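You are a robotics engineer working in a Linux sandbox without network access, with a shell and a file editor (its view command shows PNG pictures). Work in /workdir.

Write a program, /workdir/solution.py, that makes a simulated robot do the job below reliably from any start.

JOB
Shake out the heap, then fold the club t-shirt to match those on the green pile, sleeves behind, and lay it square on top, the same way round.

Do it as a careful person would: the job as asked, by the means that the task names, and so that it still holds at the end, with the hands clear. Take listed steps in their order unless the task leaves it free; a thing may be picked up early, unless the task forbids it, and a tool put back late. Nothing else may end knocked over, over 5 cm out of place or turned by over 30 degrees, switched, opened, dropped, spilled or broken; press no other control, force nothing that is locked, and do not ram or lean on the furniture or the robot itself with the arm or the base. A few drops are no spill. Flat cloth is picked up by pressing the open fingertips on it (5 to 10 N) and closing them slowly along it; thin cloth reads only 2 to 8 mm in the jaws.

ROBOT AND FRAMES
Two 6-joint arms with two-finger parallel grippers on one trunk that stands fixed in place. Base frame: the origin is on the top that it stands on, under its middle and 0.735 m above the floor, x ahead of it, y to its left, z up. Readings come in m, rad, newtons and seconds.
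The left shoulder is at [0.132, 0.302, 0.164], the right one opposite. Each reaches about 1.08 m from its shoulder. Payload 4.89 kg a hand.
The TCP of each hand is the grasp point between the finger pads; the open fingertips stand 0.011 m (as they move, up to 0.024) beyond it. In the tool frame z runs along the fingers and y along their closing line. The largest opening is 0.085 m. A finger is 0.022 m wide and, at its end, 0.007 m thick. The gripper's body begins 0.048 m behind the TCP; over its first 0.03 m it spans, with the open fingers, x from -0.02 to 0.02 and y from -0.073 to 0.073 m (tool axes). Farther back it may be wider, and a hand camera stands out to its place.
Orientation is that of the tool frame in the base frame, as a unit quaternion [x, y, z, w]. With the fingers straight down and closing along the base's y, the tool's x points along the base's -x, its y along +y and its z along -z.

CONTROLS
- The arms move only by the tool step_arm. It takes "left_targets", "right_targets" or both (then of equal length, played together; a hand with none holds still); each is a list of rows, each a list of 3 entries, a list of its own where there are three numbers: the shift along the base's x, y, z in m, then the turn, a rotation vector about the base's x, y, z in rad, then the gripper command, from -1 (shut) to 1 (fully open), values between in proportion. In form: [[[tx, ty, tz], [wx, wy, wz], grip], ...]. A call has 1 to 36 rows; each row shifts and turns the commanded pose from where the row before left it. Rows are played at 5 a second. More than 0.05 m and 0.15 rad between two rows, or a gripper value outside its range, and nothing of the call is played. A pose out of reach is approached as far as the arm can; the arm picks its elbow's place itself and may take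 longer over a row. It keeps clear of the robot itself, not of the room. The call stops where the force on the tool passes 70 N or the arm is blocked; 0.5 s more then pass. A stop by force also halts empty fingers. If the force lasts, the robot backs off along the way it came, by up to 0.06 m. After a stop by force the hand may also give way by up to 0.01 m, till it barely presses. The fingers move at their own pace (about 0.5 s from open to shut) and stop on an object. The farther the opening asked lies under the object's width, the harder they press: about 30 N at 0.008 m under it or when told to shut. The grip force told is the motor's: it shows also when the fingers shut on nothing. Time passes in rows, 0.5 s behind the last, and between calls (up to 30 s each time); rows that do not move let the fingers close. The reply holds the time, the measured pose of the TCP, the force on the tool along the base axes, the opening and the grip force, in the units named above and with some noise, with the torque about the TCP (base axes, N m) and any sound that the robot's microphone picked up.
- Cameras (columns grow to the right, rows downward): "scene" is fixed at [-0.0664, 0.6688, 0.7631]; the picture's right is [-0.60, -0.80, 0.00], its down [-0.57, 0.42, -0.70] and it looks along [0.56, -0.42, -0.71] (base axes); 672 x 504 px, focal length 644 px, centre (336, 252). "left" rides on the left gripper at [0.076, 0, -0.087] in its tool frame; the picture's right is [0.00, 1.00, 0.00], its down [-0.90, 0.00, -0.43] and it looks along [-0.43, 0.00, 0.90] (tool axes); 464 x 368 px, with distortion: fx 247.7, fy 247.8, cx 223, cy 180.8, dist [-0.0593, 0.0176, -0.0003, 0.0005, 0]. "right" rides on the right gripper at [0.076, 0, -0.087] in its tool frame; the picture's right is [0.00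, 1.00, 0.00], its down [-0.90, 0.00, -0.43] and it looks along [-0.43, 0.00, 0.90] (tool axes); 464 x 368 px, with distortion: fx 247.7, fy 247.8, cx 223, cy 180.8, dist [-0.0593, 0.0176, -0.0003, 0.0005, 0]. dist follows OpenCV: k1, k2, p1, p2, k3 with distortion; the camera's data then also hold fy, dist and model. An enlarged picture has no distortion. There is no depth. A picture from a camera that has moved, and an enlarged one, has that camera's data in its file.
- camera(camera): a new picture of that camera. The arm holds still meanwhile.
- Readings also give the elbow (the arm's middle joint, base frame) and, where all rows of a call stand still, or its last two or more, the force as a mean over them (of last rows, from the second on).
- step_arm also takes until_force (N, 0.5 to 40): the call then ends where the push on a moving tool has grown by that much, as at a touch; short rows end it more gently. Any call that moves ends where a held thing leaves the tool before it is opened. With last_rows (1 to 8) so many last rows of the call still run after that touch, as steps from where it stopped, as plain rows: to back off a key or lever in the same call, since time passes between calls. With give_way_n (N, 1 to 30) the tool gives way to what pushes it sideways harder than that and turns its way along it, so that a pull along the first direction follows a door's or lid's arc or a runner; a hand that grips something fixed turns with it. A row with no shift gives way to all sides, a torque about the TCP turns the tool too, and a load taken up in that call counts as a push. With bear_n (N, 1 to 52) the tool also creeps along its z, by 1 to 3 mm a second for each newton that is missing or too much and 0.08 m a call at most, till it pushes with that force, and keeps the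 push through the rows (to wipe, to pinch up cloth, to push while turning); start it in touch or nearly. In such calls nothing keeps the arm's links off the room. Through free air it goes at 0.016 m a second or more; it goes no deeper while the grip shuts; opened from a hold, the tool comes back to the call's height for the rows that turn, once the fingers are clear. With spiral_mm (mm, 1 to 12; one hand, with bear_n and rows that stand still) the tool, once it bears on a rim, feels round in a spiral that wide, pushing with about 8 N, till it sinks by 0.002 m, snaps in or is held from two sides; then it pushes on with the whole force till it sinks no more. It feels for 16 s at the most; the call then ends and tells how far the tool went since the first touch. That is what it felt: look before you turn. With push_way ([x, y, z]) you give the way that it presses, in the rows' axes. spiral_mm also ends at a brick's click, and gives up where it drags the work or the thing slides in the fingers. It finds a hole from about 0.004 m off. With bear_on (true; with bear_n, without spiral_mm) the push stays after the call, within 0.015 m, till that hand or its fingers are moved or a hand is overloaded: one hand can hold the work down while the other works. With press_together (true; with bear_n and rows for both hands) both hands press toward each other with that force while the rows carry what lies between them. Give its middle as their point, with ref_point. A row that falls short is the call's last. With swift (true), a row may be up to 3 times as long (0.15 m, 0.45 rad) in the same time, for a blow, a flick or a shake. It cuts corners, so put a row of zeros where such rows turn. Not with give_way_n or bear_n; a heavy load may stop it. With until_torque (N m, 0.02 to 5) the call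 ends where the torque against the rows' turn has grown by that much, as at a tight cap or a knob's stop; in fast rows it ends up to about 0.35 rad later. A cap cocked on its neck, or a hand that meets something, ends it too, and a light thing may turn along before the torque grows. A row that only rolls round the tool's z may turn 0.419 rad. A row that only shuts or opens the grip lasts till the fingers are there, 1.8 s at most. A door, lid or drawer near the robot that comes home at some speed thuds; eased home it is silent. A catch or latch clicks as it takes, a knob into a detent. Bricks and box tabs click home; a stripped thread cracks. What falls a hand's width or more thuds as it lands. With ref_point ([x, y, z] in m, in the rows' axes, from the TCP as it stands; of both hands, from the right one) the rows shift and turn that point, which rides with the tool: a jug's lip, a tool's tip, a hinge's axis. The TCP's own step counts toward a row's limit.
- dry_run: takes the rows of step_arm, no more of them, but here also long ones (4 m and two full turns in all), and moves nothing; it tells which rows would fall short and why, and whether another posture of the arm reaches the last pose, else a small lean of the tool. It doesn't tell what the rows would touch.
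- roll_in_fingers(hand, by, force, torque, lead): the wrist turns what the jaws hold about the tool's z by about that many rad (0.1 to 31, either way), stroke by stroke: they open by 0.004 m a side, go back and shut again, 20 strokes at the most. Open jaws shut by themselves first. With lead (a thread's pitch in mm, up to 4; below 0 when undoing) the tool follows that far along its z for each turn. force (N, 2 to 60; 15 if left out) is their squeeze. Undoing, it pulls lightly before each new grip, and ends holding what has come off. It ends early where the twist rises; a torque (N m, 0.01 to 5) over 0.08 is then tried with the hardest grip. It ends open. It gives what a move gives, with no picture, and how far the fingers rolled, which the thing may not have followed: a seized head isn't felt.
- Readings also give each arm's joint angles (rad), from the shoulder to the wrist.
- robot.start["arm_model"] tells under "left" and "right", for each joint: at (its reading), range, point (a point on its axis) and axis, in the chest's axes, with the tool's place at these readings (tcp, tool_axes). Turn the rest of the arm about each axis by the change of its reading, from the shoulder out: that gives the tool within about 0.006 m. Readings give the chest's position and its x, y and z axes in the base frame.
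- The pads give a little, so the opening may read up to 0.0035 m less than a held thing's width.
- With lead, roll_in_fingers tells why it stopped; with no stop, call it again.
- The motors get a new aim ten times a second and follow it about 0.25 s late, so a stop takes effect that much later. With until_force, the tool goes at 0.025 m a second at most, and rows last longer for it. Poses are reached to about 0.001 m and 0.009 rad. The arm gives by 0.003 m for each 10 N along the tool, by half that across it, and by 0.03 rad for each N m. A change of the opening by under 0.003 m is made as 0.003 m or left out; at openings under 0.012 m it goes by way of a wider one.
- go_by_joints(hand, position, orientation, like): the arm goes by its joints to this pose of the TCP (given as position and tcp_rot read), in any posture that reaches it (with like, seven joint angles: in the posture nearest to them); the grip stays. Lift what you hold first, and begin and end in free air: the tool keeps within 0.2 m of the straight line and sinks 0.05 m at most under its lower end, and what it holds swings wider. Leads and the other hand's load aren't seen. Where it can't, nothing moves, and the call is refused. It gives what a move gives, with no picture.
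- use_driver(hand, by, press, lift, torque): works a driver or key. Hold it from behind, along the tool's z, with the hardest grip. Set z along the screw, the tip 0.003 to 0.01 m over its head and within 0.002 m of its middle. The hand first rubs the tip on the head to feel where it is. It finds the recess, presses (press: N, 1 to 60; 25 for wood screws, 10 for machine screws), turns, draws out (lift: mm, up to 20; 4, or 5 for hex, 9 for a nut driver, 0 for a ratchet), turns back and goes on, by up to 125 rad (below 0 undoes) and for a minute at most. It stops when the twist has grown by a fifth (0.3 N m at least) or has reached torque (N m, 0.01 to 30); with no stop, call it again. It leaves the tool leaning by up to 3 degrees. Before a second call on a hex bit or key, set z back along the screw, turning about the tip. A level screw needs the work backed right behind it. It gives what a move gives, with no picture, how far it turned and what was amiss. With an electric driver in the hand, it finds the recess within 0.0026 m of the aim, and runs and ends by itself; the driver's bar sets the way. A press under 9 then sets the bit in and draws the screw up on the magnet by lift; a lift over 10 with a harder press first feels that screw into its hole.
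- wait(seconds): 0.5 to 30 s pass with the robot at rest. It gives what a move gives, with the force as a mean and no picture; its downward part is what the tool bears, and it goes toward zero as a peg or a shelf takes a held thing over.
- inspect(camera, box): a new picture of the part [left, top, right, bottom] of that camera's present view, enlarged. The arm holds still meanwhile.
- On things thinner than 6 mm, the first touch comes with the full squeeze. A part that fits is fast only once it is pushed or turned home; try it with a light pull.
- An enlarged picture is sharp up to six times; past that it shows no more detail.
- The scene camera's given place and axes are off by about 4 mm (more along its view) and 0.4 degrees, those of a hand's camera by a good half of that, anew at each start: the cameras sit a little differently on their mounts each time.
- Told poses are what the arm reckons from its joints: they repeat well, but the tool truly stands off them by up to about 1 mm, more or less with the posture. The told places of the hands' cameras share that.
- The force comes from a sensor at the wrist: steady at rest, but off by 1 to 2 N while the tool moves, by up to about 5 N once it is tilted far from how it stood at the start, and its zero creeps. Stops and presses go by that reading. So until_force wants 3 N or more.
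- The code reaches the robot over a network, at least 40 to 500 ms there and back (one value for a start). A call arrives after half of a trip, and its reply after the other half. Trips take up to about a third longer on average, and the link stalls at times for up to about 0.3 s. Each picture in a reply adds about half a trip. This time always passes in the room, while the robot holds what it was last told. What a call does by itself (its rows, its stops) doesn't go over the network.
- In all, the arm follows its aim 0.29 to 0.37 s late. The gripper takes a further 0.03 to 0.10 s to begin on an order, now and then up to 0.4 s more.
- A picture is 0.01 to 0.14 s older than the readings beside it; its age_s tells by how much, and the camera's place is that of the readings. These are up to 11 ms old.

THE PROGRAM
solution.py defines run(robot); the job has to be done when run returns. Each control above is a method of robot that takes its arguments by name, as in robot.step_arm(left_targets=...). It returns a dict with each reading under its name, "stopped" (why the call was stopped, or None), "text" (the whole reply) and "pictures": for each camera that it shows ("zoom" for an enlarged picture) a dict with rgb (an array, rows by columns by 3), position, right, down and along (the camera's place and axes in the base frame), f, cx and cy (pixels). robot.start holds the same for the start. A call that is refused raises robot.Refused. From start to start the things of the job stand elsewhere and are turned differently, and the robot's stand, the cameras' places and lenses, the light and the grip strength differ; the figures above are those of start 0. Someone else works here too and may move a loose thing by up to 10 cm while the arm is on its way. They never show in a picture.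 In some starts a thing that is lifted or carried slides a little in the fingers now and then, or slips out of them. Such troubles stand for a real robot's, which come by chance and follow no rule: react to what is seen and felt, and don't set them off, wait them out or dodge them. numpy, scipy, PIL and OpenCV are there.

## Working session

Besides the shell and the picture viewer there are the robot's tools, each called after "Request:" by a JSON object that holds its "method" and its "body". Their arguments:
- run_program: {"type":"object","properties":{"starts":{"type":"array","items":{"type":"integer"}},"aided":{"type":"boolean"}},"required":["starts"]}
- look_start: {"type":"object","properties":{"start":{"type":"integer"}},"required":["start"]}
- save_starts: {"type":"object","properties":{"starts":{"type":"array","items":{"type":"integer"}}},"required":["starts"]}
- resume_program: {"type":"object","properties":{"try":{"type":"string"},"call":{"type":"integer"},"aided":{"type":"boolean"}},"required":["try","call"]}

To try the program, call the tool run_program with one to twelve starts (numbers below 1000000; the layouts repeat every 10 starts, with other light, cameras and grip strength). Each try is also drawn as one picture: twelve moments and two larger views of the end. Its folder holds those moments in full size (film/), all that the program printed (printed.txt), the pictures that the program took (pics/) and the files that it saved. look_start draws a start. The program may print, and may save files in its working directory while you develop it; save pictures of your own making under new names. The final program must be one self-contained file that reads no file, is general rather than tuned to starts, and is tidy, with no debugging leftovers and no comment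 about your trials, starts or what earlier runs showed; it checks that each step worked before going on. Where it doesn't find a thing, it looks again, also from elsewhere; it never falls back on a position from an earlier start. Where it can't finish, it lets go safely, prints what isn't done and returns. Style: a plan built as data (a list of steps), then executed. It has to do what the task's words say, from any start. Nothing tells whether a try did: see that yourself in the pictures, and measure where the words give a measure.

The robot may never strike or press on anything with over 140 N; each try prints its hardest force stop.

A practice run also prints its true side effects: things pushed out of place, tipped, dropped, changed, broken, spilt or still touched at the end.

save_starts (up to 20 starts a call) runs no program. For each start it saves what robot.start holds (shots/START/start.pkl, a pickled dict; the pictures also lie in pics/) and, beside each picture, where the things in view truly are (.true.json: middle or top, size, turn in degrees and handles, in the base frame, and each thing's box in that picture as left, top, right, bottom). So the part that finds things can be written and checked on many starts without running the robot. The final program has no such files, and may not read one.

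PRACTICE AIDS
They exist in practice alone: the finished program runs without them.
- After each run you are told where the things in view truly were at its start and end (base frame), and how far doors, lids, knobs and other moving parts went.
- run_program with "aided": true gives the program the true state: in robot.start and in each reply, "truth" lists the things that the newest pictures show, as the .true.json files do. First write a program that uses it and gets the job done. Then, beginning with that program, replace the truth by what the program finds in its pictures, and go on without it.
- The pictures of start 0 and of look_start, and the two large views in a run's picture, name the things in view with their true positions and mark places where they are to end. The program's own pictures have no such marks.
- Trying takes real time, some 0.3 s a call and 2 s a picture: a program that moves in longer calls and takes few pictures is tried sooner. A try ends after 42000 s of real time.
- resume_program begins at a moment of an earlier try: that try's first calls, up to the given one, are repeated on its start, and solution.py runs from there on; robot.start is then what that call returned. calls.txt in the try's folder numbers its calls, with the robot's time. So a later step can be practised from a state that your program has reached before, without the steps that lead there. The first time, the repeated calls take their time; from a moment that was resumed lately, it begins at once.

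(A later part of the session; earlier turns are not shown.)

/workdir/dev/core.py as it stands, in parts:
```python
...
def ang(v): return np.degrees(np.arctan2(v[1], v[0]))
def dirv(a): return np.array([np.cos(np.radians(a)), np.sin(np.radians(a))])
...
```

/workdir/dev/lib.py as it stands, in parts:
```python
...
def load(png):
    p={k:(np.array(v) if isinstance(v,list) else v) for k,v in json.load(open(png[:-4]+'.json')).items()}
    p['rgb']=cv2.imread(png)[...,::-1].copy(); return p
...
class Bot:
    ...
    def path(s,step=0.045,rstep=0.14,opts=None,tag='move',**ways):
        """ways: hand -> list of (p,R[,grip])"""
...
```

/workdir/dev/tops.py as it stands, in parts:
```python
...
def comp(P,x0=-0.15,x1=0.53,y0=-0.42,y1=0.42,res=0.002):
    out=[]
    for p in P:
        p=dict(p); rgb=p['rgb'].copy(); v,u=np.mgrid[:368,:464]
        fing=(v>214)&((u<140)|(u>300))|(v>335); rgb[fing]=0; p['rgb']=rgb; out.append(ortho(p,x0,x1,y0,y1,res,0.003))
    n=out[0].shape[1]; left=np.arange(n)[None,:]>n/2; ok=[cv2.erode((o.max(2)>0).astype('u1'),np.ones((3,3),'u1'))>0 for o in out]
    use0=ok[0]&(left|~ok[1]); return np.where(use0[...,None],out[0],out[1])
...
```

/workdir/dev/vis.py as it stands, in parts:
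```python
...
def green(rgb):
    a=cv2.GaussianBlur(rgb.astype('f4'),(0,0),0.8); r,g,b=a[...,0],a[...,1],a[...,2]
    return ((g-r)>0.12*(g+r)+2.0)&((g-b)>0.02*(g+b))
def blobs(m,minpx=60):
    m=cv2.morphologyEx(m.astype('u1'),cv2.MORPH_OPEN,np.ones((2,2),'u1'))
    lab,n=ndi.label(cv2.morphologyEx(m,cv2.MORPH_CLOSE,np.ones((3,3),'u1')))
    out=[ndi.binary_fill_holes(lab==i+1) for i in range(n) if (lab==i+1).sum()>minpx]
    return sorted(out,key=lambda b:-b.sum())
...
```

View /workdir/m.png

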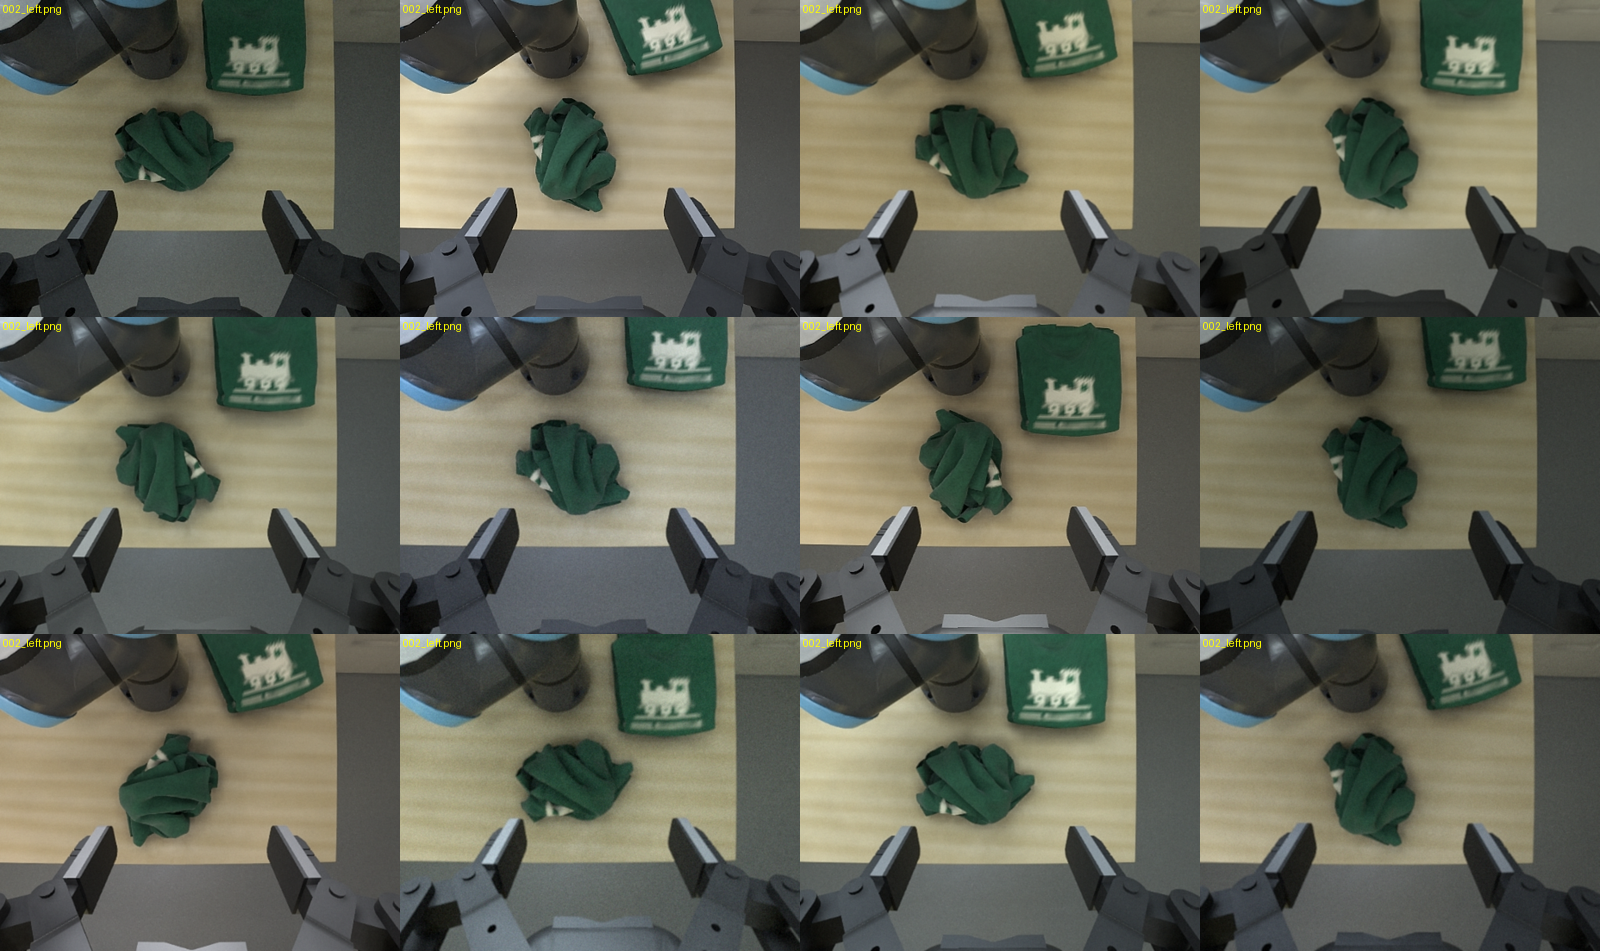

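```bash
cd /workdir && grep -h -E "\] (press|take|lay|fold|half) " runs/009_start*/log.txt runs/011_start*/log.txt runs/01[2-4]_start0/log.txt | grep -o " o\.[0-9]*" | sort | uniq -c | head -40 | tr '\n' ';'; echo; grep -A1 -E "\] (press|take) " runs/011_start{1,4,8}/log.txt | cut -c1-230 | head -70
```

```text
     60  o.0;      1  o.0008;      2  o.0012;      1  o.0013;      1  o.0015;      2  o.0016;      2  o.0019;     12  o.002;      3  o.0022;      4  o.0023;      8  o.0024;      2  o.0025;      7  o.0028;     15  o.0029;     31  o.0032;     29  o.0036;      8  o.004;     17  o.0041;     10  o.0043;      4  o.0044;      4  o.0048;      1  o.0056;      2  o.0065;      1  o.0067;      1  o.0068;      1  o.0069;      1  o.0071;      1  o.0072;      2  o.0076;      1  o.008;      2  o.0377;      1  o.0449;      1  o.0456;      1  o.0604;
runs/011_start1/log.txt:[c4 44s 10.0] press  l:[.403,.508,.025][40,0,0] F[.2,-.7,17.4] o.0043
runs/011_start1/log.txt-    pinched [[.335,.527,.002],[.271,.474,.005],[.216,.489,.001],[.389,.497,.009]] [.249,.367,.009] .17 .088
--
runs/011_start1/log.txt:[c9 213s 24.2] take  r:[.479,.251,.356][46,-49,-50] F[1.0,2.9,3.7] o.0032
runs/011_start1/log.txt-    taken [[.375,.182,.524],[.5,.272,.353],[.467,.239,.346],[.421,.22,.803]] [.357,.188,.555] .11 .84
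--
runs/011_start1/log.txt:[c14 315s 36.1] take  l:[.38,-.164,.331][-53,-42,55] F[-.4,-1.2,.0] o.0029
runs/011_start1/log.txt-    taken [[.461,-.135,.476],[.44,-.214,.809],[.417,-.229,.846],[.393,-.182,.326]] [.367,-.286,.583] .1 .847
--
runs/011_start1/log.txt:[c25 581s 65.8] press  l:[.277,-.125,.171][-110,3,4] F[-2.6,3.7,1.6] o.0 r:[.245,-.217,.168][52,4,-3] F[3.1,-31.0,-.8] o.0
runs/011_start1/log.txt-    pinched [[.273,.142,.01],[.284,-.179,.002],[.251,-.227,.007],[-.066,.191,.001]] [.152,.038,.001] .44 .037
--
runs/011_start1/log.txt:[c38 847s 97.3] press  l:[.28,-.154,.163][-100,2,4] F[-1.8,29.8,2.0] o.0 r:[.262,-.249,.162][66,3,-4] F[2.4,-3.1,-1.1] o.0
runs/011_start1/log.txt-    pinched [[.273,.142,.01],[.284,-.179,.002],[.251,-.227,.007],[-.066,.191,.001]] [.152,.038,.001] .44 .037
--
runs/011_start1/log.txt:[c51 1087s 127.7] press  r:[.32,-.159,.231][0,12,-4] F[.1,-.9,.0] o.0 l:[.308,-.036,.226][1,13,3] F[-.2,-.6,.2] o.0
runs/011_start1/log.txt-    pinched [[.273,.142,.01],[.284,-.179,.002],[.251,-.227,.007],[-.066,.191,.001]] [.152,.038,.001] .44 .037
--
runs/011_start1/log.txt:[c59 1255s 141.2] press  r:[.258,.105,.027][0,0,0] F[-.4,1.7,6.0] o.0019 l:[-.067,.145,.027][0,0,0] F[.0,1.8,7.1] o.004
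runs/011_start1/log.txt-    pinched [[.275,.115,.002],[.285,-.178,.002],[.251,-.227,.007],[-.072,.174,.002]] [.152,.038,.001] .44 .037
--
runs/011_start1/log.txt:[c67 1380s 154.9] press  l:[.233,-.019,.031][90,0,0] F[3.0,-.7,7.2] o.0067
runs/011_start1/log.txt-    pinched [[.277,.137,.008],[.294,-.165,.002],[.25,-.226,.008],[-.089,.163,.001]] [.154,.038,.001] .43 .036
--
runs/011_start1/log.txt:[c79 1556s 177.6] press  l:[-.022,.061,.188][-77,2,0] F[.2,-.1,.5] o.0604
runs/011_start1/log.txt-    pinched [[.172,.001,.013],[.155,-.093,.029],[.203,-.133,.013],[-.028,.161,.001]] [.196,.003,.002] .28 .074
--
runs/011_start4/log.txt:[c4 117s 16.3] press  l:[.322,.539,.026][98,0,0] F[1.4,.9,5.7] o.0076
runs/011_start4/log.txt-    pinched [[.286,.364,.002],[.326,.436,.005],[.383,.443,.001],[.216,.377,.001]] [.318,.546,.012] .17 .088
--
runs/011_start4/log.txt:[c9 231s 27.5] take  r:[.417,.211,.39][50,-45,-54] F[-3.1,3.4,2.2] o.0036
runs/011_start4/log.txt-    taken [[.401,.192,.375],[.409,.203,.389],[.446,.208,.595],[.466,.277,.58]] [.436,.219,.827] .08 .842
--
runs/011_start4/log.txt:[c14 374s 41.2] take  l:[.381,-.21,.37][-53,-41,56] F[-.1,-1.9,-1.0] o.0032
runs/011_start4/log.txt-    taken [[.417,-.234,.854],[.416,-.225,.838],[.405,-.266,.455],[.442,-.259,.488]] [.381,-.211,.376] .08 .867
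--
runs/011_start4/log.txt:[c21 580s 62.5] take  r:[.375,.238,.332][54,-41,-57] F[-3.9,3.1,2.1] o.0028
runs/011_start4/log.txt-    taken [[.374,.237,.317],[.418,.242,.337],[.397,.249,.613],[.457,.135,.582]] [.415,.218,.827] .07 .839
--
runs/011_start4/log.txt:[c32 919s 99.4] press  l:[.155,.141,.028][-70,0,0] F[.5,.7,6.1] o.0048 r:[.269,-.168,.028][110,0,0] F[-1.1,-.5,5.8] o.0032
runs/011_start4/log.txt-    pinched [[.276,-.19,.014],[.368,.093,.009],[.071,.321,.002],[.157,.141,.003]] [-.082,.167,.005] .59 .032
--
runs/011_start8/log.txt:[c4 103s 13.9] press  l:[.404,.394,.025][-19,0,0] F[-8.6,-1.9,27.8] o.0041
runs/011_start8/log.txt-    pinched [[.381,.458,.002],[.302,.483,.005],[.284,.537,.001],[.383,.406,.001]] [.2,.443,.009] .17 .088
--
runs/011_start8/log.txt:[c9 204s 24.9] take  r:[.477,.288,.363][48,-47,-52] F[1.2,-1.0,-.5] o.0024
runs/011_start8/log.txt-    taken [[.419,.149,.529],[.5,.314,.36],[.471,.281,.362],[.444,.215,.789]] [.366,.183,.559] .11 .842
--
runs/011_start8/log.txt:[c14 345s 40.6] take  l:[.434,-.209,.332][-49,-46,52] F[-.7,2.2,1.8] o.0036
runs/011_start8/log.txt-    taken [[.407,-.094,.517],[.44,-.208,.803],[.414,-.222,.838],[.43,-.205,.323]] [.346,-.272,.578] .11 .839
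--
runs/011_start8/log.txt:[c21 504s 58.5] take  r:[.379,.153,.322][53,-42,-56] F[1.3,-1.1,-.9] o.002
runs/011_start8/log.txt-    taken [[.478,.249,.492],[.403,.18,.307],[.374,.147,.328],[.423,.228,.839]] [.383,.276,.578] .1 .858
--
runs/011_start8/log.txt:[c32 770s 88.3] press  l:[.266,-.106,.162][-106,3,5] F[-5.8,33.7,.7] o.0 r:[.241,-.196,.158][57,2,-5] F[6.0,-33.9,-.6] o.0
runs/011_start8/log.txt-    pinched [[.264,.131,.004],[.274,-.16,.009],[.248,-.204,.001],[-.072,.207,.001]] [.14,.054,.002] .45 .037
```

```bash
cd /workdir && cat > /tmp/t3.py <<'E'
import sys; sys.path.insert(0,'/workdir/dev')
from core import *
from tops import comp
for f in ['runs/011_start0/top_049_flat.pkl','runs/011_start3/top_049_flat.pkl','runs/011_start5/top_049_flat.pkl','runs/011_start0/top_036_flat.pkl','runs/014_start0/top_010_near.pkl','runs/013_start0/top_010_near.pkl']:
    P,t=pickle.load(open(f,'rb')); m=blobs(green(comp(P,res=0.001)))[0]
    c=max(cv2.findContours(m.astype('u1'),cv2.RETR_EXTERNAL,cv2.CHAIN_APPROX_NONE)[0],key=len)
    p=cv2.approxPolyDP(c,2.6,True)[:,0,::-1]*0.001+[-0.15,-0.42]
    C=np.array(t['own_corners'])[:,:2]; neck=np.array(t['neck'][:2]); k=int(C[1][0]>C[0][0])
    a=ang(C[3-k]-C[k]); a+=np.sign(a)*13.1; ev=dirv(a); eu=np.array([ev[1],-ev[0]]); eu*=np.sign(eu[0]); o=C[k]-0.1725*eu
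    uv=lambda x:np.round(1000*np.c_[(x-o)@eu,(x-o)@ev]).astype(int).tolist()
    print(f,'neck',uv(neck[None]),'C',uv(C)); print('  ',uv(p))
E
python3 /tmp/t3.py; python3 dev/tops.py 0.0018 3 runs/011_start{0,3}/top_049_flat.pkl runs/014_start0/top_0*.pkl
```

```text
runs/011_start0/top_049_flat.pkl neck [[-14, 458]] C [[172, 0], [-119, -2], [-240, 378], [255, 354]]
   [[-258, 369], [-233, 378], [-171, 417], [-81, 456], [-68, 468], [-47, 458], [-14, 453], [23, 455], [45, 466], [66, 451], [160, 411], [257, 352], [264, 342], [260, 332], [208, 258], [198, 253], [167, 267], [159, 244], [177, 5], [-113, -16], [-135, -12], [-149, 24], [-170, 148], [-177, 165], [-184, 263], [-186, 268], [-201, 267], [-207, 273]]
runs/011_start3/top_049_flat.pkl neck [[-11, 473]] C [[172, 0], [-161, 7], [-241, 402], [260, 374]]
   [[-258, 394], [-246, 402], [-230, 401], [-178, 429], [-74, 473], [-65, 482], [-47, 475], [-12, 470], [24, 472], [46, 481], [60, 468], [160, 432], [261, 374], [265, 362], [211, 274], [180, 286], [172, 284], [171, 162], [153, 162], [150, 146], [169, 141], [170, 2], [47, 5], [-150, 3], [-171, 8], [-183, 171], [-182, 293], [-184, 296], [-199, 295], [-208, 301], [-218, 323], [-259, 385]]
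runs/011_start5/top_049_flat.pkl neck [[-9, 464]] C [[173, 0], [-145, 6], [-218, 407], [257, 362]]
   [[-247, 400], [-215, 410], [-169, 433], [-81, 464], [-63, 479], [-39, 467], [-8, 462], [28, 466], [47, 476], [67, 461], [165, 421], [253, 367], [262, 355], [261, 347], [209, 263], [178, 274], [171, 273], [172, 138], [168, 118], [170, 7], [165, 4], [120, 0], [-109, 1], [-167, 7], [-185, 139], [-184, 160], [-175, 162], [-175, 169], [-184, 201], [-185, 287], [-189, 291], [-198, 290], [-204, 297], [-245, 389]]
runs/011_start0/top_036_flat.pkl neck [[-24, 423]] C [[-144, -49], [172, 0], [250, 332], [-279, 305]]
   [[-283, 301], [-242, 326], [-192, 366], [-118, 401], [-78, 429], [-54, 420], [-21, 418], [15, 423], [39, 435], [49, 426], [151, 386], [252, 331], [259, 323], [256, 314], [200, 245], [194, 243], [162, 251], [158, 244], [156, 206], [171, 114], [158, 112], [156, 102], [173, 98], [184, 6], [-50, -34], [-91, -32], [-123, -40], [-131, -49], [-148, -47], [-159, 60], [-188, 191], [-186, 217], [-191, 220], [-225, 210], [-228, 218], [-283, 290]]
runs/014_start0/top_010_near.pkl neck [[-15, 453]] C [[-45, -20], [172, 0], [259, 372], [9, 363]]
   [[-121, 424], [-84, 441], [-67, 457], [-45, 451], [-10, 449], [15, 452], [45, 465], [59, 454], [168, 418], [235, 385], [266, 363], [264, 350], [218, 273], [181, 278], [178, 274], [175, 232], [178, 138], [168, 133], [166, 120], [178, 115], [182, 10], [179, 5], [125, -5], [-84, -16], [-95, -13], [-109, 170], [-112, 277], [-125, 415]]
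runs/013_start0/top_010_near.pkl neck [[-6, 460]] C [[-49, -8], [172, 0], [259, 372], [-16, 376]]
   [[-125, 426], [-72, 450], [-58, 464], [-36, 457], [3, 455], [34, 461], [53, 472], [65, 461], [171, 423], [242, 386], [259, 373], [267, 353], [262, 334], [223, 273], [194, 279], [184, 277], [180, 230], [181, 151], [153, 151], [153, 133], [181, 129], [184, 14], [180, 5], [87, -3], [-65, -6], [-101, -2], [-116, 282], [-126, 348], [-126, 400], [-130, 418]]
```

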